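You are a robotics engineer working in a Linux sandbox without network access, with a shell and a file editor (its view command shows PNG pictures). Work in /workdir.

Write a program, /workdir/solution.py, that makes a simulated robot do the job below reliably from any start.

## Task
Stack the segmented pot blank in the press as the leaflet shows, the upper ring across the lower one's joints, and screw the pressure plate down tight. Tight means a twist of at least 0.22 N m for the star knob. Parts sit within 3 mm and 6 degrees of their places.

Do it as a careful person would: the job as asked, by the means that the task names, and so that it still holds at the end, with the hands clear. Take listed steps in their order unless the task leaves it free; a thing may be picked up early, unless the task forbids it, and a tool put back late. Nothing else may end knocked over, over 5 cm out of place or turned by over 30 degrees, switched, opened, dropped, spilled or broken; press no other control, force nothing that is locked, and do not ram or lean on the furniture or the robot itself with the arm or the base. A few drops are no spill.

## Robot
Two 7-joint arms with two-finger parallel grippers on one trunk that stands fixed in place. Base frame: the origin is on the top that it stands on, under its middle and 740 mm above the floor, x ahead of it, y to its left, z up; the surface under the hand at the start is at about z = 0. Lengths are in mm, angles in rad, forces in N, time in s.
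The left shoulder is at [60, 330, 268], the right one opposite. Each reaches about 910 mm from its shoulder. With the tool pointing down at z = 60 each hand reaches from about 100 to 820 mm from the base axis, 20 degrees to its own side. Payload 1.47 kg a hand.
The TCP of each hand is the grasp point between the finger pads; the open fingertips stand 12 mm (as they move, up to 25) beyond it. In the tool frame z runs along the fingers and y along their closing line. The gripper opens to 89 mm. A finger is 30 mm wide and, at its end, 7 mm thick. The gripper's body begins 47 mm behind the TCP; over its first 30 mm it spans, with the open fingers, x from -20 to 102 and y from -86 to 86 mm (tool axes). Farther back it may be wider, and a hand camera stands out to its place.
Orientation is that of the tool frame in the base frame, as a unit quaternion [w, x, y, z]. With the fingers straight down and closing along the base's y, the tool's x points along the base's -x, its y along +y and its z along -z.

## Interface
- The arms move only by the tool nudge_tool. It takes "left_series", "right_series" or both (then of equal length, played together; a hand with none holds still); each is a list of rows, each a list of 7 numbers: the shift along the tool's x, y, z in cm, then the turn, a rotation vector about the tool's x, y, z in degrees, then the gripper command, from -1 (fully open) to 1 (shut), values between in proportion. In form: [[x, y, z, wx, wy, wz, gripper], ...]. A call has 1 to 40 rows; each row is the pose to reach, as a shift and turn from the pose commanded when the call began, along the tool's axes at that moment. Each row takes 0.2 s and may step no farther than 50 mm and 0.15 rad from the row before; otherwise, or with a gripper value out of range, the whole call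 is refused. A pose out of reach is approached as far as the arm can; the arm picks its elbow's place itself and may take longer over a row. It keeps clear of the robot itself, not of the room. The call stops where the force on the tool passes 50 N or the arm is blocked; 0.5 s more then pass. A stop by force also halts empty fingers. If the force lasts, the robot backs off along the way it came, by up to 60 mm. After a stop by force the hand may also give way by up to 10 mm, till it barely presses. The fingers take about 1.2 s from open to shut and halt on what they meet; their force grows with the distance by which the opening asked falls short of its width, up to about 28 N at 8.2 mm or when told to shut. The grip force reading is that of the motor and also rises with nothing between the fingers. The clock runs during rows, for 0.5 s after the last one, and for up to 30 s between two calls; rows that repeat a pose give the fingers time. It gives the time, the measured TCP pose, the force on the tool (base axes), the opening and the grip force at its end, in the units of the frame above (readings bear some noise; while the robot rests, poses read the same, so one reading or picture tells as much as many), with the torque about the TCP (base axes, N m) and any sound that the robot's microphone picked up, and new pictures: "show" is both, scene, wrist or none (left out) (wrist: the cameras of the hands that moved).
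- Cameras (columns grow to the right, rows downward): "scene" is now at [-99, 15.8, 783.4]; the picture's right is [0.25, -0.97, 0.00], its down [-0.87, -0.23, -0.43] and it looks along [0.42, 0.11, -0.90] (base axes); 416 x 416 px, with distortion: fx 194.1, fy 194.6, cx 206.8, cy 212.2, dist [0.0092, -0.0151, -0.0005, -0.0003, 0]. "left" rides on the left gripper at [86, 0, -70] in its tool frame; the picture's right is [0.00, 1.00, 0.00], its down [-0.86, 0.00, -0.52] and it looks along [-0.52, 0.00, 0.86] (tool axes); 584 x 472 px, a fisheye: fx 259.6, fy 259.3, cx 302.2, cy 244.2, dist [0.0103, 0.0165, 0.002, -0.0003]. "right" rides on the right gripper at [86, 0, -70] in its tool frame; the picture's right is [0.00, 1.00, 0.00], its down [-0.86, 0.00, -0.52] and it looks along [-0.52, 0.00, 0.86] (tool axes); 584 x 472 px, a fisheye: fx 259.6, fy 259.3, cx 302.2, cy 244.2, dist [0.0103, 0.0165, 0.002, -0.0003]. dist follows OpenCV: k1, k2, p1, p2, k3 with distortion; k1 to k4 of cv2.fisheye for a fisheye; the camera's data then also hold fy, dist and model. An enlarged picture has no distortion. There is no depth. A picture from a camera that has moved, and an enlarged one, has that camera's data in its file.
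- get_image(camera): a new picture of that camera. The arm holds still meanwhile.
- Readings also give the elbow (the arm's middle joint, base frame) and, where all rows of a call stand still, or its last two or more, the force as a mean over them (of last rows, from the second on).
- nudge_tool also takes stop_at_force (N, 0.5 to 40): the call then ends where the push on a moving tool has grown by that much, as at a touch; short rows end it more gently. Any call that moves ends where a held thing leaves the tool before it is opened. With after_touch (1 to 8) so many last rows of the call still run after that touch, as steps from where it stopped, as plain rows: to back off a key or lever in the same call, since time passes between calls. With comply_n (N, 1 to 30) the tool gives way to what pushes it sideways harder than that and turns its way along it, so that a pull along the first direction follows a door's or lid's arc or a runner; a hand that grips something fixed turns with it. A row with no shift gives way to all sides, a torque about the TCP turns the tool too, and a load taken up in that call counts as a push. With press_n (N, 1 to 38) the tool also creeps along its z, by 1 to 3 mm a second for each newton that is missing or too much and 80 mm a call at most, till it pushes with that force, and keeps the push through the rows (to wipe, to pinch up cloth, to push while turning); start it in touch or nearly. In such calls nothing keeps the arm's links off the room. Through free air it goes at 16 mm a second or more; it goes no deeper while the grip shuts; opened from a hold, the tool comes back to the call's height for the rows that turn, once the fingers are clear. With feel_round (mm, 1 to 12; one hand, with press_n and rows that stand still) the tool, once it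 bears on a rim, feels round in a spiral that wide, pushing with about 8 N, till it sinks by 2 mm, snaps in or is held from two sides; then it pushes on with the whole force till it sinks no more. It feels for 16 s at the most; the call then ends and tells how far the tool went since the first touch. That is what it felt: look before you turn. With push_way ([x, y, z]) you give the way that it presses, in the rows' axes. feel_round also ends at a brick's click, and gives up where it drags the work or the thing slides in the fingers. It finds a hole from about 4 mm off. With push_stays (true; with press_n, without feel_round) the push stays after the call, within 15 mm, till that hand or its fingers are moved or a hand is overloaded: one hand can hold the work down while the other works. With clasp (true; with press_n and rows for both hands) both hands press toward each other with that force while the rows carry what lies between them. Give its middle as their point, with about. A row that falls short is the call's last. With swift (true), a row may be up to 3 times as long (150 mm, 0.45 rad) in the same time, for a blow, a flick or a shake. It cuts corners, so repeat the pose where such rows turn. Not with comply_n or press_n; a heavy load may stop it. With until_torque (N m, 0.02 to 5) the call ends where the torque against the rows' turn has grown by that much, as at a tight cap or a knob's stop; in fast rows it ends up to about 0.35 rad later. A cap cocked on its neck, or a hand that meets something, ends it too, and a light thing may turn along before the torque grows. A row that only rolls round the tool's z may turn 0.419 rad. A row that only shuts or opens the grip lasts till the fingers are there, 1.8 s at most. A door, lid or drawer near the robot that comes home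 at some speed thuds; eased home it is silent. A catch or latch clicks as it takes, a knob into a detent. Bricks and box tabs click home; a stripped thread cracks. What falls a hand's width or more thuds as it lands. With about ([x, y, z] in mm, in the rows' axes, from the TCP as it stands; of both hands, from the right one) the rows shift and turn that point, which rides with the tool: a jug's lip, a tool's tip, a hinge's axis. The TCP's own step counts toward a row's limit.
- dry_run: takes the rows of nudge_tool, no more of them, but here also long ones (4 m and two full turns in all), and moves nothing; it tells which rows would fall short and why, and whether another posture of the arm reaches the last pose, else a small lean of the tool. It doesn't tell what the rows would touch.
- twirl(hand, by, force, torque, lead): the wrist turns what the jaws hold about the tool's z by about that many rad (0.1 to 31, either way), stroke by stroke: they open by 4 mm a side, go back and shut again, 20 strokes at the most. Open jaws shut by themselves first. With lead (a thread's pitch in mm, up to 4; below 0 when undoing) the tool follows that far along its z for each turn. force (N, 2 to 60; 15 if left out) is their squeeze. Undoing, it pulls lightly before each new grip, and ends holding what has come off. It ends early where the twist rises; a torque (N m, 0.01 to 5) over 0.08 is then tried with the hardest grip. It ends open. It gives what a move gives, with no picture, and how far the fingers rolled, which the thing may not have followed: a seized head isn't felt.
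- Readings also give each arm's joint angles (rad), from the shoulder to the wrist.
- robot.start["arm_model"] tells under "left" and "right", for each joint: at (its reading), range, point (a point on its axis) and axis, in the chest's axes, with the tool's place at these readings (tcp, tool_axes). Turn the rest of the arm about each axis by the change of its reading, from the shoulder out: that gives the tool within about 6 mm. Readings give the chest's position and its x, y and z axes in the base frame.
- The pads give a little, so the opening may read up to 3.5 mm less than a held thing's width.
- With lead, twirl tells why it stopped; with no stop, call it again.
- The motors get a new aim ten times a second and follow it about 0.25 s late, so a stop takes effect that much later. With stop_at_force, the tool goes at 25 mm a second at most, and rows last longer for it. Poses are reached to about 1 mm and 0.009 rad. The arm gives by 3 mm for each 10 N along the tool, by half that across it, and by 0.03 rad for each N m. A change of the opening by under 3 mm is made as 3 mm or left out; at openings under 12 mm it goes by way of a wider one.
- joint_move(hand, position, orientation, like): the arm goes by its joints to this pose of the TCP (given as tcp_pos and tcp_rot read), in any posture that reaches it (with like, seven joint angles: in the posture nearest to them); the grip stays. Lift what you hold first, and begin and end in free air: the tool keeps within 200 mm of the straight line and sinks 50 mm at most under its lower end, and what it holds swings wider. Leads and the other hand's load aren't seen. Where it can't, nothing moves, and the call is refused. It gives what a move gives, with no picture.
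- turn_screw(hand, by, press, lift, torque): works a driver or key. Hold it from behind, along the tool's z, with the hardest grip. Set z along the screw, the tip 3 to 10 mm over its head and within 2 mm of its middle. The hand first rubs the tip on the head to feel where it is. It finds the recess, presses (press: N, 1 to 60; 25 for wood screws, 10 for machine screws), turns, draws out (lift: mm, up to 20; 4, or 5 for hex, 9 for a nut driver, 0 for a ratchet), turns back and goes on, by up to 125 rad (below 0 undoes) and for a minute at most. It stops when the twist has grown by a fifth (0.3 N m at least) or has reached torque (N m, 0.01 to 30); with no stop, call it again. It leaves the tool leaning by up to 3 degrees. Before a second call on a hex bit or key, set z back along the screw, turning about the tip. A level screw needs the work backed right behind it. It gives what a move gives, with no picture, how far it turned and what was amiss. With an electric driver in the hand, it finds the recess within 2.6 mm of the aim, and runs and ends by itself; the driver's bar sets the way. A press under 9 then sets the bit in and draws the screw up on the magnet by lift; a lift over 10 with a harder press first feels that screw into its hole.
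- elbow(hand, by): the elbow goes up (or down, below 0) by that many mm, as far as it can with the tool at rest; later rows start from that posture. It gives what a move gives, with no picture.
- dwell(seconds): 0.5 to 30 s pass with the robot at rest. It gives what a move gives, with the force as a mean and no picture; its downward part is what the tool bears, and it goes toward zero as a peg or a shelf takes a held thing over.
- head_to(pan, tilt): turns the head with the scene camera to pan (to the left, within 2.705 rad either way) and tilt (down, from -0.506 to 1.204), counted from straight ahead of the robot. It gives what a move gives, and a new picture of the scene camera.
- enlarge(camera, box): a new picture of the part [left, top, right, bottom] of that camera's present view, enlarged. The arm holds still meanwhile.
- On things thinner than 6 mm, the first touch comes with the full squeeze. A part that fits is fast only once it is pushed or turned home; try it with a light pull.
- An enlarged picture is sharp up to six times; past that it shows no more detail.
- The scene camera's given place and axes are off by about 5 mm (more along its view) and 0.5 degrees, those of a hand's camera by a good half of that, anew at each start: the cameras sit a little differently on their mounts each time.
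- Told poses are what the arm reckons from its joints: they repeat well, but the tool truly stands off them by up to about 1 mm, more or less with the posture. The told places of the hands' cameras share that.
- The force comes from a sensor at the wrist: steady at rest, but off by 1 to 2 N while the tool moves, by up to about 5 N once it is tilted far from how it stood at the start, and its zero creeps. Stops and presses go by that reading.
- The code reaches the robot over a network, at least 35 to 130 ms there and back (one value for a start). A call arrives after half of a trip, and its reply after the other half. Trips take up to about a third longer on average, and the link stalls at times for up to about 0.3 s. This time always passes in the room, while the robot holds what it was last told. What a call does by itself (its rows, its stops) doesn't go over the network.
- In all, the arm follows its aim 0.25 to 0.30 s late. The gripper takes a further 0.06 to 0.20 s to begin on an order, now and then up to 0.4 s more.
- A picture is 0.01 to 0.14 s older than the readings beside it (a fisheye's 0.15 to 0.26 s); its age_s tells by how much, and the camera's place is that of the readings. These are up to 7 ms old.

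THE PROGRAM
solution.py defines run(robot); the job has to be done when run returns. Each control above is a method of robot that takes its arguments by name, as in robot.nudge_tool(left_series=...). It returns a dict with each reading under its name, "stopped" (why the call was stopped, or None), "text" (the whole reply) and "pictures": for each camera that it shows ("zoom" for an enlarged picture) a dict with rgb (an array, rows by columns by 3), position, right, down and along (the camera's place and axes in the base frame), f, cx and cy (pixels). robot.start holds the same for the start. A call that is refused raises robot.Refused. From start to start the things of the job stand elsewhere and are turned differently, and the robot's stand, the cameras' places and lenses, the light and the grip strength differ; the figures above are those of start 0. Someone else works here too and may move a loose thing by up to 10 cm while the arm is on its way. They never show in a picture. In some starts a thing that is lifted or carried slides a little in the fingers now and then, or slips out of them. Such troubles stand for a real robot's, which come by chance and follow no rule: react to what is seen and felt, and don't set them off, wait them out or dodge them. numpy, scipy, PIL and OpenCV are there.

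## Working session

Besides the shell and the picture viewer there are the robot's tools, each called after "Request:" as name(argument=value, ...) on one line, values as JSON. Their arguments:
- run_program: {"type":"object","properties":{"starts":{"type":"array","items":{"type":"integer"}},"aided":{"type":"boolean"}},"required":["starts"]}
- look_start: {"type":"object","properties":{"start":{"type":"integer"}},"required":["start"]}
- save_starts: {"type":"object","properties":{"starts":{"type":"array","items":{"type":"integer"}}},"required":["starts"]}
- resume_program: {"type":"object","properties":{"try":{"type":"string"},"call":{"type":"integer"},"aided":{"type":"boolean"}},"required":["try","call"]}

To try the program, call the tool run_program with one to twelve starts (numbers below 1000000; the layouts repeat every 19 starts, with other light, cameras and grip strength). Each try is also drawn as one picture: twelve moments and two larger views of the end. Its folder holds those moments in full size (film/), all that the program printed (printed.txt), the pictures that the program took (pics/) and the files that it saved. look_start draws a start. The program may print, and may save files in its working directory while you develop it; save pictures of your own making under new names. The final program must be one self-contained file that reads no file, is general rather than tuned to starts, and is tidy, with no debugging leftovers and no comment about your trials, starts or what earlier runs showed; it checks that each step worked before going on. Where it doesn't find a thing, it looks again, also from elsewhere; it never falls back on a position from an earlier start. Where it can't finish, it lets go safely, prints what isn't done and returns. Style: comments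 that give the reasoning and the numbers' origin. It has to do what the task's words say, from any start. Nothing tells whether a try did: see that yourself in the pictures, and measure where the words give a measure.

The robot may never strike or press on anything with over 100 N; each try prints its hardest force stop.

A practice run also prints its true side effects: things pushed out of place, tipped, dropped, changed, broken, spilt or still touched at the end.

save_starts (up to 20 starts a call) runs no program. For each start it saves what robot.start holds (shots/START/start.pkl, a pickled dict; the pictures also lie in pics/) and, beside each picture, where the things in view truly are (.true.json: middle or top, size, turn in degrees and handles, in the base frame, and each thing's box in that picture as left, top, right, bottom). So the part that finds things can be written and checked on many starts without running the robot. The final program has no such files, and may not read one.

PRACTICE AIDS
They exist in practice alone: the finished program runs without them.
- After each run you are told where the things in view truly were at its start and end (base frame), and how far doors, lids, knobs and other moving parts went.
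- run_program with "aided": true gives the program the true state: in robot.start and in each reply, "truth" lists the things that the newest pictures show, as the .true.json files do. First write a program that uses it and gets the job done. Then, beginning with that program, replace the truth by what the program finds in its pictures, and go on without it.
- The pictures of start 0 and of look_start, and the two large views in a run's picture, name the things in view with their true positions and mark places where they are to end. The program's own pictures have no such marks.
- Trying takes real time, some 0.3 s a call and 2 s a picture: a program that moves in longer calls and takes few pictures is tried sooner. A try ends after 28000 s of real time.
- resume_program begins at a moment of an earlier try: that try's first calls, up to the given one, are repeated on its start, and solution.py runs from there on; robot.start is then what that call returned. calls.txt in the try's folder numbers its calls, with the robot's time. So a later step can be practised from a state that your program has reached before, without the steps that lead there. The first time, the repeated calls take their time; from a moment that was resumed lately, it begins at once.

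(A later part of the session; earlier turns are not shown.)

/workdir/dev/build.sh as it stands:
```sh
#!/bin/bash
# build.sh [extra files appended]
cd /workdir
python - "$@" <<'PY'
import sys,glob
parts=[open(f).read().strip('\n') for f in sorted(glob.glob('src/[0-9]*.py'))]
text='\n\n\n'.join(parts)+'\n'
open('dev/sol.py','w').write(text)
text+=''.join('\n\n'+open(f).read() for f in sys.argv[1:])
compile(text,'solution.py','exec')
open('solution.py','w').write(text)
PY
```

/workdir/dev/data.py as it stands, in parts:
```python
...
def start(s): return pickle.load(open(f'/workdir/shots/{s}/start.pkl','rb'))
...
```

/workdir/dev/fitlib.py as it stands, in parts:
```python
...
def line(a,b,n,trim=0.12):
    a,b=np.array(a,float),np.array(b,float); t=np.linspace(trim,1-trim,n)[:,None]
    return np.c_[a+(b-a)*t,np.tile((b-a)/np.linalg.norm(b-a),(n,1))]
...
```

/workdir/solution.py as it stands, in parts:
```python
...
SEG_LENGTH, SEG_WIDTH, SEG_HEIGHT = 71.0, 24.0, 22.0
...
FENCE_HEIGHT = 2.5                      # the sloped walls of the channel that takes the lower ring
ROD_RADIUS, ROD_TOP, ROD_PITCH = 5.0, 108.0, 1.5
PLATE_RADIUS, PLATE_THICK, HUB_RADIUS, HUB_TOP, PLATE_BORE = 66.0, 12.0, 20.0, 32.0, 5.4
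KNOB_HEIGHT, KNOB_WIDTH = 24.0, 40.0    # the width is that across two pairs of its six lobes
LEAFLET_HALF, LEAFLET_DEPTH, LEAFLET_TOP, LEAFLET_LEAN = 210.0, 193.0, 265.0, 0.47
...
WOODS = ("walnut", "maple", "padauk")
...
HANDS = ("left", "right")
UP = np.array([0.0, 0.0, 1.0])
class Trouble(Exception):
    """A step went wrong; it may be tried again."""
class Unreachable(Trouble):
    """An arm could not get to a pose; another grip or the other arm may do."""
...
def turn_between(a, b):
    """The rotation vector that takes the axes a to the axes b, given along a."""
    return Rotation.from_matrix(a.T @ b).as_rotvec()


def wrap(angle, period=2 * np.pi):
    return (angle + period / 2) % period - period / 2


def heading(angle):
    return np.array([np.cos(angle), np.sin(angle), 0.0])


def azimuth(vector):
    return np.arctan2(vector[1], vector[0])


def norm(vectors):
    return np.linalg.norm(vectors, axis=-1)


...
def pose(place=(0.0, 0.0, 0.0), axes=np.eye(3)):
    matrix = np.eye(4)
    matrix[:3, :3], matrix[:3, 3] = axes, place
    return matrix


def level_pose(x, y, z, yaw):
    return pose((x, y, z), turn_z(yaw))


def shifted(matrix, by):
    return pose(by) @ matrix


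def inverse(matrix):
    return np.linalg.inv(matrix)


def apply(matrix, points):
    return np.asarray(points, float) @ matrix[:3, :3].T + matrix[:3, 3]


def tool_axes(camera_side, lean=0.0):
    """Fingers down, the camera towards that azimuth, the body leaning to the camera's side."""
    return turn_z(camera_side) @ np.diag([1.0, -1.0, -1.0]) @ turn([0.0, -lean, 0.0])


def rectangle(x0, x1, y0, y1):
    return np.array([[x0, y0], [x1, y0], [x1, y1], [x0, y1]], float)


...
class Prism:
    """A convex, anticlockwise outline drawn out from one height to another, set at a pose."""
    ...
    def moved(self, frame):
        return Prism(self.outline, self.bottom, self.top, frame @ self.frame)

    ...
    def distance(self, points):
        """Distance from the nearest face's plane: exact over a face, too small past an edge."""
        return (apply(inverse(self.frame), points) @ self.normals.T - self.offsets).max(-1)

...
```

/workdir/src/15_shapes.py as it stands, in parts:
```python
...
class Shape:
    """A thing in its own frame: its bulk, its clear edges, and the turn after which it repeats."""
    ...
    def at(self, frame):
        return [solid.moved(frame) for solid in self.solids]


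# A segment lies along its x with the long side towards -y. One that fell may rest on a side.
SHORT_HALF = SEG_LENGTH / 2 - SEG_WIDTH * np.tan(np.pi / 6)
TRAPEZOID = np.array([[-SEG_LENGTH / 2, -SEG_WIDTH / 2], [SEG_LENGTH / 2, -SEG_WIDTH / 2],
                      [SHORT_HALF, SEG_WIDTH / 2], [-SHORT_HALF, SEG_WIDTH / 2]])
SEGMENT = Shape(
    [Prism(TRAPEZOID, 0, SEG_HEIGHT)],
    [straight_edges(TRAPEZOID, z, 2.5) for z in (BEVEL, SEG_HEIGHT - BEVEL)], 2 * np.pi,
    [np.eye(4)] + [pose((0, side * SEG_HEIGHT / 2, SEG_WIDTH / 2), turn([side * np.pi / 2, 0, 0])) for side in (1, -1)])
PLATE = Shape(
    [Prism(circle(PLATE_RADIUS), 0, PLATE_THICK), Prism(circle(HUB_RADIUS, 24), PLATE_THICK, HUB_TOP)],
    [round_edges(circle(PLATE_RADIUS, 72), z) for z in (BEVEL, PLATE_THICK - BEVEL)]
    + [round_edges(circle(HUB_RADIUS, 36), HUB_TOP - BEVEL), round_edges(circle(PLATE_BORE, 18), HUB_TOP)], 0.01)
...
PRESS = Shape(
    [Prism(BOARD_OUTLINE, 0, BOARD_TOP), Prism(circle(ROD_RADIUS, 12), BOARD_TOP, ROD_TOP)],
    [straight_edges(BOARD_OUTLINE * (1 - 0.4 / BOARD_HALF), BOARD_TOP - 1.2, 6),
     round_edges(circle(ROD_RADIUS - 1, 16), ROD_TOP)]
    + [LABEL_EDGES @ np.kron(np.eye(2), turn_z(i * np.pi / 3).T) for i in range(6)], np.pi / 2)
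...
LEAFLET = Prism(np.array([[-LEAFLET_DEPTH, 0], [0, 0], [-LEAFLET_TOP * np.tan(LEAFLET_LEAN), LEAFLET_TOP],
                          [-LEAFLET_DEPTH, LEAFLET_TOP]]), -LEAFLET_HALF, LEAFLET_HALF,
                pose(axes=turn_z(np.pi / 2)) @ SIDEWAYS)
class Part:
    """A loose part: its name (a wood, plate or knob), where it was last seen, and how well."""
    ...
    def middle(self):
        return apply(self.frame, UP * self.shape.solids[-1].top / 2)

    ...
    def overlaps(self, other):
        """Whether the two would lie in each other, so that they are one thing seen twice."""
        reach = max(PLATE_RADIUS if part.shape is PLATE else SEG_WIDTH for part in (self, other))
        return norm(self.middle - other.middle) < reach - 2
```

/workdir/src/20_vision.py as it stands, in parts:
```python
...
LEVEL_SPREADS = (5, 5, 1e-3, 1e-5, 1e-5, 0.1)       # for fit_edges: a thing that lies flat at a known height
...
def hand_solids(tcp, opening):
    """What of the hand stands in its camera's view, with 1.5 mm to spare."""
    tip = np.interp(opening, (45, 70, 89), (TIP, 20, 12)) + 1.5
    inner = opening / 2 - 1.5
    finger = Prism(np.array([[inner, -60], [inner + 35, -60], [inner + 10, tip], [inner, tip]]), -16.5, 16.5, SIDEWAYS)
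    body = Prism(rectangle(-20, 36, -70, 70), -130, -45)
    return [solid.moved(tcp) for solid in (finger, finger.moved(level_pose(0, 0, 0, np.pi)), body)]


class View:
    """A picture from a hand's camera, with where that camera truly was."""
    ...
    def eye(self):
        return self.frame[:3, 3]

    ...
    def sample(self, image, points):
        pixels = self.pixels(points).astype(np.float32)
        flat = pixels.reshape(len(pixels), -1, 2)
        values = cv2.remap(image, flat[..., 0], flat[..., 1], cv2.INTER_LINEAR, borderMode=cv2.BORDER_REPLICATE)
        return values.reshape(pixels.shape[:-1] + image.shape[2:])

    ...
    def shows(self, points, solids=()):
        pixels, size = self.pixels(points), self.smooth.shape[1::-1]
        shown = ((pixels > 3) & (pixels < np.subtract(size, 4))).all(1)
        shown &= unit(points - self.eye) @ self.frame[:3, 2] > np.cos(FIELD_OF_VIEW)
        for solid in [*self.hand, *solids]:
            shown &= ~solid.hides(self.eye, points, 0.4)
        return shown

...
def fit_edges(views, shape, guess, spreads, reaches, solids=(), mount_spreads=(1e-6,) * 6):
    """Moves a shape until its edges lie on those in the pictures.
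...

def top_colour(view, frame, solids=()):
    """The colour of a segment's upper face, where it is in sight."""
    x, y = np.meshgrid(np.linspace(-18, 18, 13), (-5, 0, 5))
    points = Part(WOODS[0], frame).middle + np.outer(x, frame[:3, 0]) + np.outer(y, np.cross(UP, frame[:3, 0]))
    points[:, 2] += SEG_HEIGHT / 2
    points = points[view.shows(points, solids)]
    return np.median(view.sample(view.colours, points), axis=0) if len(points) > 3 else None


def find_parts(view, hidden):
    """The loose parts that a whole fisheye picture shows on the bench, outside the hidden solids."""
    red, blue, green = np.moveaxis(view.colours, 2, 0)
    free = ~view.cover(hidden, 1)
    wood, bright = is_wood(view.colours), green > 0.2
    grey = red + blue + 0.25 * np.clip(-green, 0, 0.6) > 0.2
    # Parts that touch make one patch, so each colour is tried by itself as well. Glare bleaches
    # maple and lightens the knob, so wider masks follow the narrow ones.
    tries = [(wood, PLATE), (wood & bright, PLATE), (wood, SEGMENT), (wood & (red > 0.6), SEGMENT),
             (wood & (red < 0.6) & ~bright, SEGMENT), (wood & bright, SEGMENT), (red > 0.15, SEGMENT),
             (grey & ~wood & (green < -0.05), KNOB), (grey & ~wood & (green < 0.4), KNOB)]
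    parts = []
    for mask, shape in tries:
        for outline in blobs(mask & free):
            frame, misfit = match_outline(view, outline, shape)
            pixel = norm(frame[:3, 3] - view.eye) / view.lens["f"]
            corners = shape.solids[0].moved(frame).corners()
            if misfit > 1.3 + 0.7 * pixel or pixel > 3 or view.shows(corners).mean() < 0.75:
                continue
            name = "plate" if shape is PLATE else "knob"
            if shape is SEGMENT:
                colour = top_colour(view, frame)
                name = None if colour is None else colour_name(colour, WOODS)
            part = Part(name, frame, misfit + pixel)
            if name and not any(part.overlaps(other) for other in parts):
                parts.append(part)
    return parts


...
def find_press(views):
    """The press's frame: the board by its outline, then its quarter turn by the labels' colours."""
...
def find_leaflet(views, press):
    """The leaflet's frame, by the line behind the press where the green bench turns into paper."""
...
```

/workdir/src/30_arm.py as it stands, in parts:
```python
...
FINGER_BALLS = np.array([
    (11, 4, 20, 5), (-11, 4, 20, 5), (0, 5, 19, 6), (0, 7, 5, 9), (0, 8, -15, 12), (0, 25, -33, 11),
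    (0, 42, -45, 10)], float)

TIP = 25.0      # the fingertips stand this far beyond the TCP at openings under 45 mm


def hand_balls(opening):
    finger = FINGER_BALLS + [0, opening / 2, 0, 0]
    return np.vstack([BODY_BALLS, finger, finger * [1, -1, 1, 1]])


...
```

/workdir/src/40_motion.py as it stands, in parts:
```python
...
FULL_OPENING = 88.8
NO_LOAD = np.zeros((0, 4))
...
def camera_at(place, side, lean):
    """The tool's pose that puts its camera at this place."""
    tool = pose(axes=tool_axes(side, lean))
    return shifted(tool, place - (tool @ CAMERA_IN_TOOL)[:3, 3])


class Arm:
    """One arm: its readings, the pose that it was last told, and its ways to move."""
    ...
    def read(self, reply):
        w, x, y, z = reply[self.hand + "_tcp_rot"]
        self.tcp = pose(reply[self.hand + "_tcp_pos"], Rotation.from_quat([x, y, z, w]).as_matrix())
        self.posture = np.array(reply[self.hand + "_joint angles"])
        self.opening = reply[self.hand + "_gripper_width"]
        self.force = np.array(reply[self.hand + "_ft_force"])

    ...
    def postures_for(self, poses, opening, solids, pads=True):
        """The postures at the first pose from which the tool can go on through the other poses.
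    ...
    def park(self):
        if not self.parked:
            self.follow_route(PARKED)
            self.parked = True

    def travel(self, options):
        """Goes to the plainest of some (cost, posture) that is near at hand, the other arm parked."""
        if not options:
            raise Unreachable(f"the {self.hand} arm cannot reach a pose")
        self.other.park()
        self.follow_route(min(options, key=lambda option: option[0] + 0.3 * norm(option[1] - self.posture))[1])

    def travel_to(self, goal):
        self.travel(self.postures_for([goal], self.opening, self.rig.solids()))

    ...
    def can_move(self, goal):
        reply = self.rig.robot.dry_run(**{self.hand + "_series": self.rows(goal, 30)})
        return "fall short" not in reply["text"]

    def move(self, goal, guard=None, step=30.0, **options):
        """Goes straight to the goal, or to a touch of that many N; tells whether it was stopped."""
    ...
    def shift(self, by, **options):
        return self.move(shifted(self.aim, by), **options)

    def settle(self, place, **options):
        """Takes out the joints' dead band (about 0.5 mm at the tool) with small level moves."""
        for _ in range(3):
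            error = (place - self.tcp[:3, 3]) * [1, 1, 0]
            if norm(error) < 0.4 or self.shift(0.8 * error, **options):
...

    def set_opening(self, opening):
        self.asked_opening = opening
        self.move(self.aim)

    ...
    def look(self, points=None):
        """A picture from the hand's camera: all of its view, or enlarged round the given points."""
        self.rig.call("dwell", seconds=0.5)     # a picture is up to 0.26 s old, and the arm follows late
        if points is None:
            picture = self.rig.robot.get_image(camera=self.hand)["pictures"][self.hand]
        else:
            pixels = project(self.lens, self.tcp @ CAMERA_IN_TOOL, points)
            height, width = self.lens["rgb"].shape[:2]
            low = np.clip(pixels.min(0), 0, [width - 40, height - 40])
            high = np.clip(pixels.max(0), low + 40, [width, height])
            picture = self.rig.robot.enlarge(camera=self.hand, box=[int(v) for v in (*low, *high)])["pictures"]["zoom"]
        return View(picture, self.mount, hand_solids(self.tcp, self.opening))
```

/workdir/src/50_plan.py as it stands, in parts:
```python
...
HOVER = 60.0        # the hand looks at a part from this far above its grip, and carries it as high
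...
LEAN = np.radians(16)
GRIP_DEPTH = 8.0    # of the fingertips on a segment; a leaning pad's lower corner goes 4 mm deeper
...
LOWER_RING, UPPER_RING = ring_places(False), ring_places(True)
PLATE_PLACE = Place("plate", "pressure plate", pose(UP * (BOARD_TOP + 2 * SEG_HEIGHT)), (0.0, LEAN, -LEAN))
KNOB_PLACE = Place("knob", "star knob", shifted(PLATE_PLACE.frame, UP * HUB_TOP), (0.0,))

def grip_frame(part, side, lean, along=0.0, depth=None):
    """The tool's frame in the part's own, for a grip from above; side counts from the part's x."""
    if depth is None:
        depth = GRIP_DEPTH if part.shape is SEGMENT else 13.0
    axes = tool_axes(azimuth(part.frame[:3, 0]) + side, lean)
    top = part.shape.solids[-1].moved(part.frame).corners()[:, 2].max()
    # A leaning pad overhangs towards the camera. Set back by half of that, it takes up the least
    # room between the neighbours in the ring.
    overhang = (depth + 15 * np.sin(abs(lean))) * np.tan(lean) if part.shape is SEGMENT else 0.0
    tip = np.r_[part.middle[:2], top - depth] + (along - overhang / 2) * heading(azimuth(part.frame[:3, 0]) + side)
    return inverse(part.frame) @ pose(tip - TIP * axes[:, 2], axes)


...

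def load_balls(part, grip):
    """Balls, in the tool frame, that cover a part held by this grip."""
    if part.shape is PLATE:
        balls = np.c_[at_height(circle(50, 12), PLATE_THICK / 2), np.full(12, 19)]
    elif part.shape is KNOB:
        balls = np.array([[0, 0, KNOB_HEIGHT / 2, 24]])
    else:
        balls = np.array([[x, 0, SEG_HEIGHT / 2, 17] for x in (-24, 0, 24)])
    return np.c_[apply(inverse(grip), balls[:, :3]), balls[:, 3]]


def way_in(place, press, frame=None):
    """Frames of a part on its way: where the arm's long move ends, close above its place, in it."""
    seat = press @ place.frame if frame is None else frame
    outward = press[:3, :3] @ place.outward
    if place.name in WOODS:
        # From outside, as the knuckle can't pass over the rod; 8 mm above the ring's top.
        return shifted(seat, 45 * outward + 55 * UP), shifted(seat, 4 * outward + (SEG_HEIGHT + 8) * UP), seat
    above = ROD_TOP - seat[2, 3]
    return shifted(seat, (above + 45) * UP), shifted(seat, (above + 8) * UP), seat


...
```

```bash
cd /workdir && python - <<'EOF'
s=open('src/30_arm.py').read()
s=s.replace('''TIP = 25.0      # the fingertips stand this far beyond the TCP at openings under 45 mm

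''','''
def tip_length(opening):
    """How far the fingertips stand beyond the TCP: they swing on an arc, from 25 mm to 12 mm."""
    return 25 - 13 * ((opening - 14) / 75) ** 2

''')
s=s.replace("finger = FINGER_BALLS + [0, opening / 2, 0, 0]","finger = FINGER_BALLS + [0, opening / 2, 0, 0] + np.outer(FINGER_BALLS[:, 2] > -20, [0, 0, tip_length(opening) - 25, 0])")
open('src/30_arm.py','w').write(s)
s=open('src/20_vision.py').read()
s=s.replace("tip = np.interp(opening, (45, 70, 89), (TIP, 20, 12)) + 1.5","tip = tip_length(opening) + 1.5")
s=s.replace('''def top_colour(view, frame, solids=()):
    """The colour of a segment's upper face, where it is in sight."""
    x, y = np.meshgrid(np.linspace(-18, 18, 13), (-5, 0, 5))
    points = Part(WOODS[0], frame).middle + np.outer(x, frame[:3, 0]) + np.outer(y, np.cross(UP, frame[:3, 0]))
    points[:, 2] += SEG_HEIGHT / 2
    points = points[view.shows(points, solids)]
    return np.median(view.sample(view.colours, points), axis=0) if len(points) > 3 else None
''','''def top_colour(view, part, solids=()):
    """The colour where the middle of a part's upper face should be; None if that is out of sight."""
    x, y = np.meshgrid(np.linspace(-16, 16, 9), (-5, 0, 5))
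    points = part.middle + np.outer(x, part.frame[:3, 0]) + np.outer(y, np.cross(UP, part.frame[:3, 0]))
    points[:, 2] += part.shape.solids[-1].top / 2
    points = points[view.shows(points, solids)]
    return np.median(view.sample(view.colours, points), axis=0) if len(points) > 8 else None
''').replace("colour = top_colour(view, frame)","colour = top_colour(view, Part(WOODS[0], frame))")
open('src/20_vision.py','w').write(s)
s=open('src/50_plan.py').read()
i=s.index('def grip_frame('); j=s.index('def load_balls(')
s=s[:i]+'''class Grip:
    """A hold from above: the tool's frame in the part's own, and the width between the pads.

    The side where the camera stands counts from the part's x; along shifts the pads that way.
    """

    def __init__(self, part, side, lean, along=0.0, depth=None):
        self.tag = (side, lean, along, depth)
        if part.shape is not SEGMENT:
            self.width, depth = (2 * HUB_RADIUS if part.shape is PLATE else KNOB_WIDTH), 13.0
        else:
            self.width = SEG_LENGTH if abs(np.sin(side)) > 0.5 else SEG_WIDTH if part.flat else SEG_HEIGHT
            depth = depth or GRIP_DEPTH
            # A leaning pad overhangs on one side. Set back by half of that, it takes up the least
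            # room between the neighbours in the ring.
            along -= (depth + 15 * np.sin(abs(lean))) * np.tan(lean) / 2 if abs(lean) <= LEAN else 0.0
        side += azimuth(part.frame[:3, 0])
        axes = tool_axes(side, lean)
        top = part.solids()[-1].corners()[:, 2].max()
        tip = np.r_[part.middle[:2], top - depth] + along * heading(side)
        self.frame = inverse(part.frame) @ pose(tip - tip_length(self.width) * axes[:, 2], axes)


def plain_grips(part, leans):
    """Grips on the middle of two opposite faces."""
    count = 2 if part.shape is SEGMENT else 6
    return [Grip(part, side, lean) for side in np.arange(count) * 2 * np.pi / count for lean in leans]


def awkward_grips(part):
    """Groups of grips, the best first, that will at least get a part out of a tight spot."""
    steep = np.radians([0, 30, -30, 45, -45])
    if part.shape is not SEGMENT:
        return [plain_grips(part, (0.0, LEAN, -LEAN, *steep[1:3]))]
    groups = [[Grip(part, side, lean, along) for side in (0, np.pi) for lean in steep for along in (0, -15, 15)]]
    if part.flat:
        # By the two sharp ends, which lie on the long side; at last by the top 3 mm, over the board.
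        groups[0] += [Grip(part, side, 0.0, -np.sin(side) * out) for side in (np.pi / 2, -np.pi / 2) for out in (6, 18)]
        groups.append([Grip(part, side, 0.0, 0.0, 2.8) for side in (0, np.pi)])
    return groups


def pad_gap(tool, opening, solids):
    """The least gap between the two pads, which the balls cover too coarsely, and the solids."""
    heights = np.arange(0, 43, 6)
    points = np.array([(x, side * (opening / 2 + share * thick), tip_length(opening) - height)
                       for height, thick in zip(heights, np.interp(heights, (10, 42), (7, 15)))
                       for x in np.linspace(-15, 15, 7) for side in (-1, 1) for share in (0, 1)])
    points = apply(tool, points)
    return min([points[:, 2].min()] + [solid.distance(points).min() for solid in solids])


def widest_opening(width, tool, solids):
    """An opening at which the pads go down round a part and miss all else, or None."""
    for spare, gap in ((17, 4), (11, 2), (6, 1)):
        if min(pad_gap(tool, width + spare, solids), pad_gap(tool, width, solids)) > gap:
            return width + spare
    return None


'''+s[j:]
i=s.index('def way_in(')
s=s[:i]+'''def way_in(place, press, spin=0.0):
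    """Frames of a part on its way: where the arm's long move ends, close above its place, in it."""
    seat = press @ place.frame @ level_pose(0, 0, 0, spin)
    outward = press[:3, :3] @ place.outward
    if place.name in WOODS:
        # From outside, as the knuckle can't pass over the rod; then 8 mm above the ring's top.
        return shifted(seat, 45 * outward + 55 * UP), shifted(seat, 4 * outward + (SEG_HEIGHT + 8) * UP), seat
    above = ROD_TOP - seat[2, 3]
    return shifted(seat, (above + 45) * UP), shifted(seat, (above + 8) * UP), seat


class Pick:
    """One way to take a part: the arm, the grip, the opening and the postures above the part."""

    def __init__(self, rig, arm, part, grip):
        self.arm, self.part, self.grip, self.tag = arm, part, grip, (arm.hand, *grip.tag)
        tool, solids = part.frame @ grip.frame, rig.solids(without=part, rod=False)
        self.opening = None if self.tag in part.failed else widest_opening(grip.width, tool, solids)
        self.postures = self.opening and arm.postures_for([shifted(tool, HOVER * UP), tool], self.opening, solids, False)
        self.cost = np.inf
        if self.postures:
            # Room for the pads is worth something, and so is not having to change arms.
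            self.cost = self.postures[0][0] + 0.15 * (17 + grip.width - self.opening) + 0.5 * arm.parked
'''
open('src/50_plan.py','w').write(s)
EOF
cat > src/60_bench.py <<'EOF'
# ------------------------------------------------------------------------------------------------
# Knowing what lies where
# ------------------------------------------------------------------------------------------------
KIT_REACH = 620.0       # the kit lies round its press; farther off stand the things of other jobs

# Until the leaflet is found: the bench is taken as cluttered up to the rod's height, and its far
# half as tall as a leaflet.
UNKNOWN_BENCH = [Prism(rectangle(-100, 900, -1200, 1200), 0, ROD_TOP), Prism(rectangle(400, 900, -1200, 1200), 0, LEAFLET_TOP)]

# Places for a hand's camera to look from, on its own side. It looks down and a little ahead, which
# shows some 700 mm of bench each way. The further ones show what the arms' bases and the press hide.
SURVEY = [(270, 130, 440), (270, 480, 440)]
FURTHER_SURVEY = [(200, 0, 400), (230, 600, 400), (340, 300, 420), (330, -60, 420)]


class Rig:
    """The robot, and what it knows of the bench."""

    def __init__(self, robot):
        self.robot = robot
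        self.arms = {hand: Arm(self, hand) for hand in HANDS}
        self.press = self.leaflet = None
        self.loose = []         # the parts on the bench
        self.placed = {}        # the parts in the press, by their places
        self.span = None        # the stretch of bench, in y, that is known to hold only the kit

    def call(self, name, **arguments):
        reply = getattr(self.robot, name)(**arguments)
        for arm in self.arms.values():
            arm.read(reply)
        return reply

    def solids(self, without=None, rod=True):
        if self.leaflet is None:
            return UNKNOWN_BENCH
        solids = [LEAFLET.moved(self.leaflet), *PRESS.at(self.press)[:1 + rod]]
        for low, high in ((-1500, self.span[0]), (self.span[1], 1500)):
            solids += [Prism(rectangle(100, 900, low, high), 0, ROD_TOP),
                       Prism(rectangle(self.leaflet[0, 3], 900, low, high), 0, LEAFLET_TOP)]
        return solids + [solid for part in [*self.loose, *self.placed.values()] if part is not without
                         for solid in part.solids()]

    def look_from(self, arm, place):
        """A wide picture from above; place counts y towards the arm's own side."""
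        arm.set_opening(FULL_OPENING)
        arm.travel_to(camera_at(np.multiply(place, (1, np.sign(arm.kinematics.shoulder[1]), 1)), np.pi, -0.3))
        return arm.look()

    def survey(self):
        views = {arm: [arm.view(self.robot.start["pictures"][arm.hand])] for arm in self.arms.values()}
        press = leaflet = None
        for places in (SURVEY, FURTHER_SURVEY):
            for arm in self.arms.values():
                views[arm] += [self.look_from(arm, place) for place in places]
            seen = [view for own in views.values() for view in own]
            press = find_press(seen)
            leaflet = None if press is None else find_leaflet(seen, press)
            if leaflet is not None:
                break
        else:
            raise Trouble("the press and its leaflet are not to be found")
        self.press, self.leaflet, self.span = press, leaflet, press[1, 3] + np.array([-400.0, 400.0])
        for arm in sorted(self.arms.values(), key=lambda arm: arm.parked):
            self.calibrate(arm)
            for view in views[arm]:
                view.mount = arm.mount
        measured = [arm.press for arm in self.arms.values() if arm.press is not None]
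        if not measured:
            raise Trouble("neither camera can measure the press")
        self.press = measured[0]
        better = find_leaflet(seen, self.press)
        self.leaflet = leaflet if better is None else better
        for view in seen:
            self.take_in(view)

    def calibrate(self, arm):
        """Finds how the camera sits on the hand, and the press, from three sides of the press.

        The camera's errors turn with the hand while the press stays, which tells them apart. An
        arm that is too far off to manage that can still fetch parts nearer.
        """
        centre = self.press[:3, 3]
        away = azimuth(centre - arm.kinematics.shoulder)
        corners = PRESS.solids[0].moved(self.press @ np.diag([1.15, 1.15, 1, 1])).corners()
        views = []
        for side in away + np.array([-2.0, 0.0, 2.0]):
            try:
                arm.travel_to(camera_at(centre + 125 * heading(side) + 275 * UP, side, 0.0))
                views.append(arm.look(corners))
            except Unreachable:
                continue
        if len(views) > 1:
            # The mount is told to be off by about 3 mm and 0.3 degrees.
            press, share = fit_edges(views, PRESS, self.press, LEVEL_SPREADS, (10, 6, 3, 2, 1.5),
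                                     mount_spreads=(3, 3, 3, 0.006, 0.006, 0.006))
            debug("calibrated", arm.hand, len(views), press, share, views[0].mount)
            if share > 0.6:
                arm.press, arm.mount = press, views[0].mount

    def take_in(self, view):
        """Brings the list of loose parts up to date with a wide picture."""
        for part in list(self.loose):
            part.doubt += 0.2           # someone may have moved it since
            colour = top_colour(view, part, self.solids(without=part)[:3])
            if colour is not None and norm(part.middle - view.eye) < 550 and abs(colour[0]) < 0.06:
                self.loose.remove(part)         # bare bench
        for seen in find_parts(view, [*PRESS.at(self.press), LEAFLET.moved(self.leaflet)]):
            twins = [part for part in self.loose if part.overlaps(seen)]
            if norm(seen.middle - self.press[:3, 3]) > KIT_REACH or any(twin.doubt < seen.doubt for twin in twins):
                continue
            known = next((twin for twin in twins if twin.name == seen.name), seen)
            if norm(known.middle - seen.middle) > 8:
                known.failed.clear()
            known.frame, known.doubt = seen.frame, seen.doubt
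            self.loose = [part for part in self.loose if part not in twins] + [known]
            # A hand at a part reaches 130 mm beyond it.
            self.span = np.array([min(self.span[0], seen.middle[1] - 130), max(self.span[1], seen.middle[1] + 130)])

    def lying(self, name):
        return [part for part in self.loose if part.name == name]

    def search(self, name):
        """Looks all over the bench until a part of this name shows."""
        for place in SURVEY + FURTHER_SURVEY:
            for arm in sorted(self.arms.values(), key=lambda arm: arm.parked):
                try:
                    self.take_in(self.look_from(arm, place))
                except Unreachable:
                    continue
                if self.lying(name):
                    return
        raise Trouble(f"no {name} is to be found on the bench")
EOF
cat > src/70_job.py <<'EOF'
# ------------------------------------------------------------------------------------------------
# Handling the parts
# ------------------------------------------------------------------------------------------------
TOUCH = 4.0         # N: twice what the force reading is off by while the tool moves
TRIES = 8           # for each part


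class Job(Rig):
    def __init__(self, robot):
        super().__init__(robot)
        self.held = None        # the pick by which a part is in a hand

    # Choosing -----------------------------------------------------------------------------------
    def entry(self, arm, place, grip):
        """The postures for bringing a part to its place by this grip, and the spin of a round one."""
        spins = [0.0]
        if place.name not in WOODS:
            # The wrist has the most room to turn with the camera pointing away from the shoulder.
            away = azimuth(arm.press[:3, 3] - arm.kinematics.shoulder)
            spins = away - azimuth((arm.press @ grip.frame)[:3, 0]) + np.array([0.0, 0.8, -0.8])
        solids = self.solids(rod=False)
        for spin in spins:
            postures = arm.postures_for([frame @ grip.frame for frame in way_in(place, arm.press, spin)],
                                        grip.width, solids, False)
            if postures:
                return postures, spin
        return [], 0.0

    def direct_pick(self, parts, place):
        """The easiest way to take one of these parts straight to the place, or None."""
        picks = [Pick(self, arm, part, grip) for part in parts if part.flat for grip in plain_grips(part, place.leans)
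                 for arm in self.arms.values() if arm.press is not None]
        best, least = None, np.inf
        for pick in sorted(picks, key=lambda pick: pick.cost):
            if pick.cost >= least:
                break
            postures = self.entry(pick.arm, place, pick.grip)[0]
            # An upright hand needs the least room between the neighbours.
            cost = pick.cost + postures[0][0] + 4 * abs(pick.grip.tag[1] - place.leans[0]) if postures else np.inf
            if cost < least:
                best, least = pick, cost
        return best

    def awkward_pick(self, parts):
        for rank in range(2):
            picks = [Pick(self, arm, part, grip) for part in parts for group in awkward_grips(part)[rank:rank + 1]
                     for grip in group for arm in self.arms.values()]
            picks = [pick for pick in picks if pick.postures]
            if picks:
                return min(picks, key=lambda pick: pick.cost + abs(pick.grip.tag[1]))
        return None

    def free_spot(self, pick, place):
        """A near spot where the held part can be set down and then be taken well."""
        arm, part = pick.arm, pick.part
        x, y = np.meshgrid(np.arange(150, 520, 30), np.arange(self.span[0], self.span[1], 30))
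        spots = np.c_[x.ravel(), y.ravel(), np.full(x.size, 5.0)]
        room = np.min([solid.distance(spots) for solid in self.solids()], axis=0)
        reach = np.min([norm((spots - each.kinematics.shoulder)[:, :2]) for each in self.arms.values()], axis=0)
        room -= PLATE_RADIUS if part.shape is PLATE else SEG_LENGTH / 2
        costs = norm(spots - arm.tcp[:3, 3]) + 8 * np.maximum(0, 45 - room) + 3 * np.maximum(0, 300 - reach)
        lying = pose(part.frame[:3, 3] - part.middle * [1, 1, 0], part.frame[:3, :3])
        fallback = None
        for spot in spots[[i for i in np.argsort(costs) if room[i] > 15][:40:4]]:
            for spin in np.radians([0, 45, -45, 90, -90, 135, -135, 180]):
                there = Part(part.name, level_pose(*spot[:2], 0, spin) @ lying)
                down = Pick(self, arm, there, pick.grip)
                if down.cost < 4:
                    fallback = fallback or down
                    if place is None or not there.flat or self.direct_pick([there], place):
                        return down
        if fallback is None:
            raise Trouble(f"there is no free spot for the {part.name}")
        return fallback

    # Taking and setting down ----------------------------------------------------------------------
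    def take(self, pick):
        arm, part, grip = pick.arm, pick.part, pick.grip
        arm.set_opening(pick.opening)
        part.failed.add(pick.tag)           # until it has worked
        arm.travel(pick.postures)
        expected = part.frame
        view = arm.look()
        self.take_in(view)
        if part not in self.loose:
            raise Trouble(f"the {part.name} is not where it was")
        part.frame, share = self.measure(view, part, (5, 3, 1.5))
        debug("pick", part.name, arm.hand, grip.tag, pick.opening, pick.cost, part.frame, share)
        if share < 0.4:
            self.loose.remove(part)
            raise Trouble(f"what lies there is no {part.name}")
        # A round part looks the same after a sixth of a turn; keep the turn that the grip counts from.
        spin = azimuth(part.frame[:3, 0]) - azimuth(expected[:3, 0])
        if part.shape is not SEGMENT:
            part.frame = part.frame @ level_pose(0, 0, 0, wrap(spin, part.shape.period) - spin)
        tool = part.frame @ grip.frame
        change = inverse(expected @ grip.frame) @ tool
        if norm(change[:3, 3]) > 15 or norm(turn_between(np.eye(3), change[:3, :3])) > 0.3 or pad_gap(
                tool, pick.opening, self.solids(without=part)) < 0.5:
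            raise Trouble(f"the {part.name} lies otherwise than it seemed to")

        above = shifted(tool, 20 * UP)      # the fingertips just clear the part
        if not arm.can_move(tool):
            raise Unreachable(f"the {arm.hand} arm may not go down to the {part.name}")
        if arm.move(above, guard=TOUCH, step=10):
            raise Trouble(f"the hand met something above the {part.name}")
        arm.settle(above[:3, 3])
        if arm.shift(-20 * UP, guard=TOUCH, step=4) and arm.tcp[2, 3] > tool[2, 3] + 2:
            raise Trouble(f"the fingers met something at the {part.name}")
        arm.settle(tool[:3, 3], guard=TOUCH)
        arm.set_opening(0)
        debug("gripped", arm.opening, arm.tcp[:3, 3] - tool[:3, 3], arm.force)
        if not -4 < arm.opening - grip.width < 3:           # the pads give by up to 3.5 mm
            arm.set_opening(pick.opening)
            raise Trouble(f"the fingers missed the {part.name}")
        self.loose.remove(part)
        part.failed.clear()
        self.held, arm.load = pick, load_balls(part, grip.frame)
        arm.shift(HOVER * UP)
        self.check_hold()

    def measure(self, view, part, reaches):
        """A part's frame by its edges, if it lies level at the height that it is thought to."""
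        upright = np.abs(part.frame[2, :3]) > 0.9       # which of its own axes points up
        spreads = np.r_[np.where(upright, 1e-3, 4), np.where(upright, 1e-5 if part.shape is PLATE else 0.15, 1e-5)]
        return fit_edges([view], part.shape, part.frame, spreads, reaches, self.solids(without=part))

    def holding(self):
        return self.held is not None and self.held.arm.opening > self.held.grip.width / 2

    def check_hold(self):
        if not self.holding():
            raise Trouble(f"the {self.held.part.name} slipped out of the fingers")

    def let_go(self, spare):
        """Opens by that much more than the held width, and says where the part now stands."""
        pick = self.held
        pick.part.frame = pick.arm.tcp @ inverse(pick.grip.frame)
        pick.arm.set_opening(pick.arm.opening + spare)
        self.held, pick.arm.load = None, NO_LOAD

    def put_aside(self, place):
        pick = self.held
        arm = pick.arm
        down = self.free_spot(pick, place)
        tool = down.part.frame @ pick.grip.frame
        arm.travel(down.postures)
        arm.move(shifted(tool, 15 * UP), guard=TOUCH, step=10)
        self.check_hold()
        arm.move(shifted(tool, -3 * UP), guard=TOUCH, step=2)
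        self.let_go(down.opening - pick.grip.width)
        arm.shift(HOVER * UP)
        self.loose.append(down.part)
        down.part.doubt = 5.0
        self.take_in(arm.look())

    # Into the press ---------------------------------------------------------------------------------
    def line_up(self, place, spin):
        """Measures the held part and the press in one picture; gives the tool's pose at the seat.

        Whatever the arm or the camera are still off by, they are off by for both alike.
        """
        arm, part, grip = self.held.arm, self.held.part, self.held.grip
        part.frame = arm.tcp @ inverse(grip.frame)
        view = arm.look(np.vstack([PRESS.solids[0].moved(arm.press).corners(), part.solids()[0].corners()]))
        self.check_hold()
        # Between the pads it can only slide along them and turn about their closing line.
        in_tool = inverse(grip.frame)
        shape = part.shape.seen_from(in_tool)
        tool, share = fit_edges([view], shape, arm.tcp, (4, 0.5, 4, 0.01, 0.15, 0.01), (8, 5, 3, 1.5))
        part.frame = tool @ in_tool
        press, press_share = fit_edges([view], PRESS, arm.press, (1, 1, 1e-3, 1e-5, 1e-5, 0.003), (2.5, 1.5),
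                                       [solid for each in (part, *self.placed.values()) for solid in each.solids()])
        debug("line up", place.title, "slid", inverse(arm.tcp) @ tool, share, "press", inverse(arm.press) @ press, press_share)
        if share < 0.4:
            raise Trouble(f"the {part.name} has shifted too far in the fingers")
        grip.frame = inverse(part.frame) @ arm.tcp
        return way_in(place, press if press_share > 0.5 else arm.press, spin)[2] @ grip.frame

    def bring(self, place):
        """Carries the held part to just above its place; gives the tool's pose at the seat."""
        arm, grip = self.held.arm, self.held.grip
        postures, spin = self.entry(arm, place, grip)
        arm.travel(postures)
        self.check_hold()
        if arm.move(way_in(place, arm.press, spin)[1] @ grip.frame, guard=TOUCH, step=10):
            self.check_hold()
            raise Trouble(f"the {place.name} met something on its way in")
        return self.line_up(place, spin)

    def seat_segment(self, place):
        arm, part = self.held.arm, self.held.part
        tool = self.bring(place)
        outward = self.press[:3, :3] @ place.outward
        # The ring's joints are half a millimetre wide, but a segment is a wedge: 3 mm farther out it
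        # has 2 mm on either side. So it goes down out there, to just above what bears it, and then in.
        clear = (FENCE_HEIGHT + 1.5 if place in LOWER_RING else 2.0) * UP
        out = shifted(tool, 3 * outward + clear)
        arm.move(shifted(out, (arm.aim[2, 3] - out[2, 3]) * UP), guard=TOUCH, step=5)
        if arm.move(out, guard=TOUCH, step=4) and arm.tcp[2, 3] > out[2, 3] + 1:
            raise Trouble(f"the {place.title} met something above its place")
        debug("out", arm.tcp[:3, 3] - out[:3, 3], arm.force)
        if not arm.move(shifted(tool, clear), guard=TOUCH, step=1):
            arm.settle(tool[:3, 3], guard=TOUCH)
        debug("in", arm.tcp[:3, 3] - tool[:3, 3], arm.force)
        arm.shift(-clear - 2 * UP, guard=TOUCH, step=1)
        debug("down", arm.tcp[:3, 3] - tool[:3, 3], arm.force)
        self.check_hold()
        if arm.tcp[2, 3] > tool[2, 3] + 3:
            raise Trouble(f"the {place.title} does not go down")
        self.let_go(4.5)
        debug("open", arm.opening, arm.force)
        part.frame = arm.press @ place.frame
        self.placed[place] = part
        arm.shift(30 * UP, step=10)
        arm.shift(45 * outward + 25 * UP)
        self.inspect(arm)

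    def inspect(self, arm):
        view = arm.look(PRESS.solids[0].moved(arm.press).corners())
        press, share = fit_edges([view], PRESS, arm.press, (1, 1, 1e-3, 1e-5, 1e-5, 0.003), (2.5, 1.5),
                                 [solid for each in self.placed.values() for solid in each.solids()])
        for place, part in self.placed.items():
            frame, share = self.measure(view, part, (3, 2, 1.2))
            debug("   ", place.title, inverse(press @ place.frame) @ frame, share)

    def seat_plate(self, place):
        arm, part = self.held.arm, self.held.part
        tool = self.bring(place)
        above = shifted(tool, (arm.aim[2, 3] - tool[2, 3]) * UP)
        arm.move(above)
        arm.settle(tool[:3, 3])
        arm.shift(-14 * UP, guard=TOUCH, step=1.5)
        debug("on rod", arm.tcp[:3, 3] - tool[:3, 3], arm.force)
        arm.shift((tool[2, 3] - arm.aim[2, 3] + 4) * UP, guard=TOUCH, step=4)
        debug("on rod", arm.tcp[:3, 3] - tool[:3, 3], arm.force)
        arm.shift(-6 * UP, guard=TOUCH, step=1)
        debug("down", arm.tcp[:3, 3] - tool[:3, 3], arm.force)
        self.let_go(12)
        part.frame = arm.press @ place.frame
        self.placed[place] = part
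        arm.shift(HOVER * UP)

    def seat_knob(self, place):
        arm, part = self.held.arm, self.held.part
        tool = self.bring(place)
        above = shifted(tool, (arm.aim[2, 3] - tool[2, 3]) * UP)
        arm.move(above)
        arm.settle(tool[:3, 3])
        arm.shift(-14 * UP, guard=TOUCH, step=1)
        debug("on rod", arm.tcp[:3, 3] - tool[:3, 3], arm.force)
        for _ in range(4):
            reply = self.call("twirl", hand=arm.hand, by=25, lead=ROD_PITCH, torque=0.35, force=20)
            debug(reply["text"][:600], arm.tcp[:3, 3] - tool[:3, 3])
        arm.aim = arm.tcp.copy()
        self.let_go(15)
        arm.shift(HOVER * UP)
        self.placed[place] = part

    def recover(self, place):
        for arm in self.arms.values():
            if not arm.parked and arm.tcp[2, 3] < 110:
                arm.shift((110 - arm.tcp[2, 3]) * UP)
        if self.holding():
            self.put_aside(place)
        elif self.held:
            arm = self.held.arm
            self.held, arm.load = None, NO_LOAD
            arm.set_opening(FULL_OPENING)
            self.take_in(arm.look())

    def fill(self, place):
        seat = {"plate": self.seat_plate, "knob": self.seat_knob}.get(place.name, self.seat_segment)
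        for _ in range(TRIES):
            try:
                self.recover(place) if self.held else None
                if not self.lying(place.name):
                    self.search(place.name)
                pick = self.direct_pick(self.lying(place.name), place)
                if pick:
                    self.take(pick)
                    return seat(place)
                pick = self.awkward_pick(self.lying(place.name))
                if not pick:
                    raise Trouble(f"no {place.name} can be taken")
                self.take(pick)
                self.put_aside(place)
            except Trouble as trouble:
                print(f"{place.title}: {trouble}")
                self.recover(place)
        raise Trouble(f"the {place.title} could not be set in its place")


def run(robot):
    job = Job(robot)
    job.survey()
    debug([(part.name, part.middle.round()) for part in job.loose])
    for place in [*LOWER_RING, *UPPER_RING, PLATE_PLACE, KNOB_PLACE]:
        job.fill(place)
    for arm in job.arms.values():
        arm.park()
EOF
cat > dev/debug.py <<'EOF'
def debug(*things):
    def show(t):
        if isinstance(t,np.ndarray) and t.shape==(4,4):
            return '(%.1f %.1f %.1f | %.1f %.1f %.1f)'%(*t[:3,3],*np.degrees(Rotation.from_matrix(t[:3,:3]).as_rotvec()))
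        if isinstance(t,np.ndarray): return '['+' '.join('%.1f'%v for v in t.ravel())+']'
        if isinstance(t,(float,np.floating)): return '%.2f'%t
        if isinstance(t,(tuple,list)): return '<'+' '.join(show(v) for v in t)+'>'
        return str(t)
    with open('debug.txt','a') as f: f.write('%d '%CALLS[0]+' '.join(show(t) for t in things)+'\n')
CALLS=[0]
_call=Rig.call
def _counted(self,name,**kw):
    r=_call(self,name,**kw); CALLS[0]=r['t']
    if r['stopped']: debug('STOP',name,r['stopped'])
    return r
Rig.call=_counted
_print=print
def print(*a): debug('PRINT',*a); _print(*a)
EOF
python - <<'EOF'
s=open('/workdir/src/15_shapes.py').read()
s=s.replace('''        return [solid.moved(frame) for solid in self.solids]
''','''        return [solid.moved(frame) for solid in self.solids]

    def seen_from(self, frame):
        """The same shape, told in other axes, in which its own frame is this one."""
        edges = np.c_[apply(frame, self.edges[:, :3]), self.edges[:, 3:] @ frame[:3, :3].T]
        return Shape(self.at(frame), [edges], self.period)
''')
open('/workdir/src/15_shapes.py','w').write(s)
s=open('/workdir/src/40_motion.py').read()
s=s.replace('''        return View(picture, self.mount, hand_solids(self.tcp, self.opening))''','''        return self.view(picture)

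    def view(self, picture):
        return View(picture, self.mount, hand_solids(self.tcp, self.opening))''')
s=s.replace('''        self.asked_opening = opening
        self.move(self.aim)''','''        if opening != self.asked_opening:
            self.asked_opening = opening
            self.move(self.aim)''')
open('/workdir/src/40_motion.py','w').write(s)
EOF
dev/build.sh dev/debug.py; python -m pyflakes solution.py 2>/dev/null | head
```

```text
(no output)
```

Request:
run_program(starts=[1])

```text
start 1: the program crashed; ended at 550 s after 421 calls; force stops 0; side effects: none; picture: runs/012_start1/film.png
truly, at the start (base frame, mm): walnut segment middle [467.0, 184.0, 11.0], turned 23.0 degrees; walnut segment middle [364.0, -112.0, 11.0], turned 70.0 degrees; maple segment middle [386.0, 495.0, 11.0], turned 80.0 degrees; maple segment middle [103.0, -137.0, 11.0], turned 112.0 degrees; padauk segment middle [442.0, -202.0, 11.0], turned 48.0 degrees; padauk segment middle [349.0, 382.0, 11.0], turned 55.0 degrees; walnut segment middle [291.0, -137.0, 11.0], turned -106.0 degrees; walnut segment middle [208.0, -90.0, 11.0], turned 37.0 degrees; maple segment middle [197.0, 251.0, 11.0], turned -16.0 degrees; maple segment middle [285.0, -249.0, 11.0], turned 141.0 degrees; padauk segment middle [350.0, 189.0, 11.0], turned -86.0 degrees; padauk segment middle [196.0, 26.0, 11.0], turned -147.0 degrees; pressure plate middle [410.0, -415.0, 16.0], turned 76.0 degrees; star knob middle [183.0, 350.0, 12.0], turned -66.0 degrees; leaflet middle [620.0, 52.0, 133.0], turned -90.0 degrees
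truly, at the end (base frame, mm): walnut segment middle [390.0, 296.0, 12.0], turned 138.0 degrees; walnut segment middle [400.0, 40.0, 29.0], turned 90.0 degrees; maple segment middle [386.0, 495.0, 11.0], turned 80.0 degrees; maple segment middle [375.0, 84.0, 29.0], turned 150.0 degrees; padauk segment middle [325.0, 84.0, 29.0], turned -150.0 degrees; padauk segment middle [374.0, -4.0, 29.0], turned 30.0 degrees; walnut segment middle [394.0, 66.0, 51.0], turned 120.0 degrees; walnut segment middle [300.0, 41.0, 29.0], turned -90.0 degrees; maple segment middle [197.0, 251.0, 11.0], turned -16.0 degrees; maple segment middle [324.0, -2.0, 29.0], turned -30.0 degrees; padauk segment middle [350.0, 189.0, 11.0], turned -86.0 degrees; padauk segment middle [196.0, 26.0, 11.0], turned -147.0 degrees; pressure plate middle [410.0, -415.0, 16.0], turned 76.0 degrees; star knob middle [183.0, 350.0, 12.0], turned -66.0 degrees; leaflet middle [620.0, 52.0, 133.0], turned -90.0 degrees; steel spike middle [410.0, 690.0, 52.0], turned 90.0 degrees
second walnut segment of the lower ring: the fingers met something at the walnut
first padauk segment of the lower ring: the first padauk segment of the lower ring met something above its place
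first walnut segment of the upper ring: the first walnut segment of the upper ring met something above its place
second walnut segment of the upper ring: the walnut lies otherwise than it seemed to
Traceback (most recent call last):
  File "solution.py", line 1471, in run
    job.fill(place)
    ~~~~~~~~^^^^^^^
  File "solution.py", line 1463, in fill
    raise Trouble(f"the {place.title} could not be set in its place")
<run_path>.Trouble: the second walnut segment of the upper ring could not be set in its place
```

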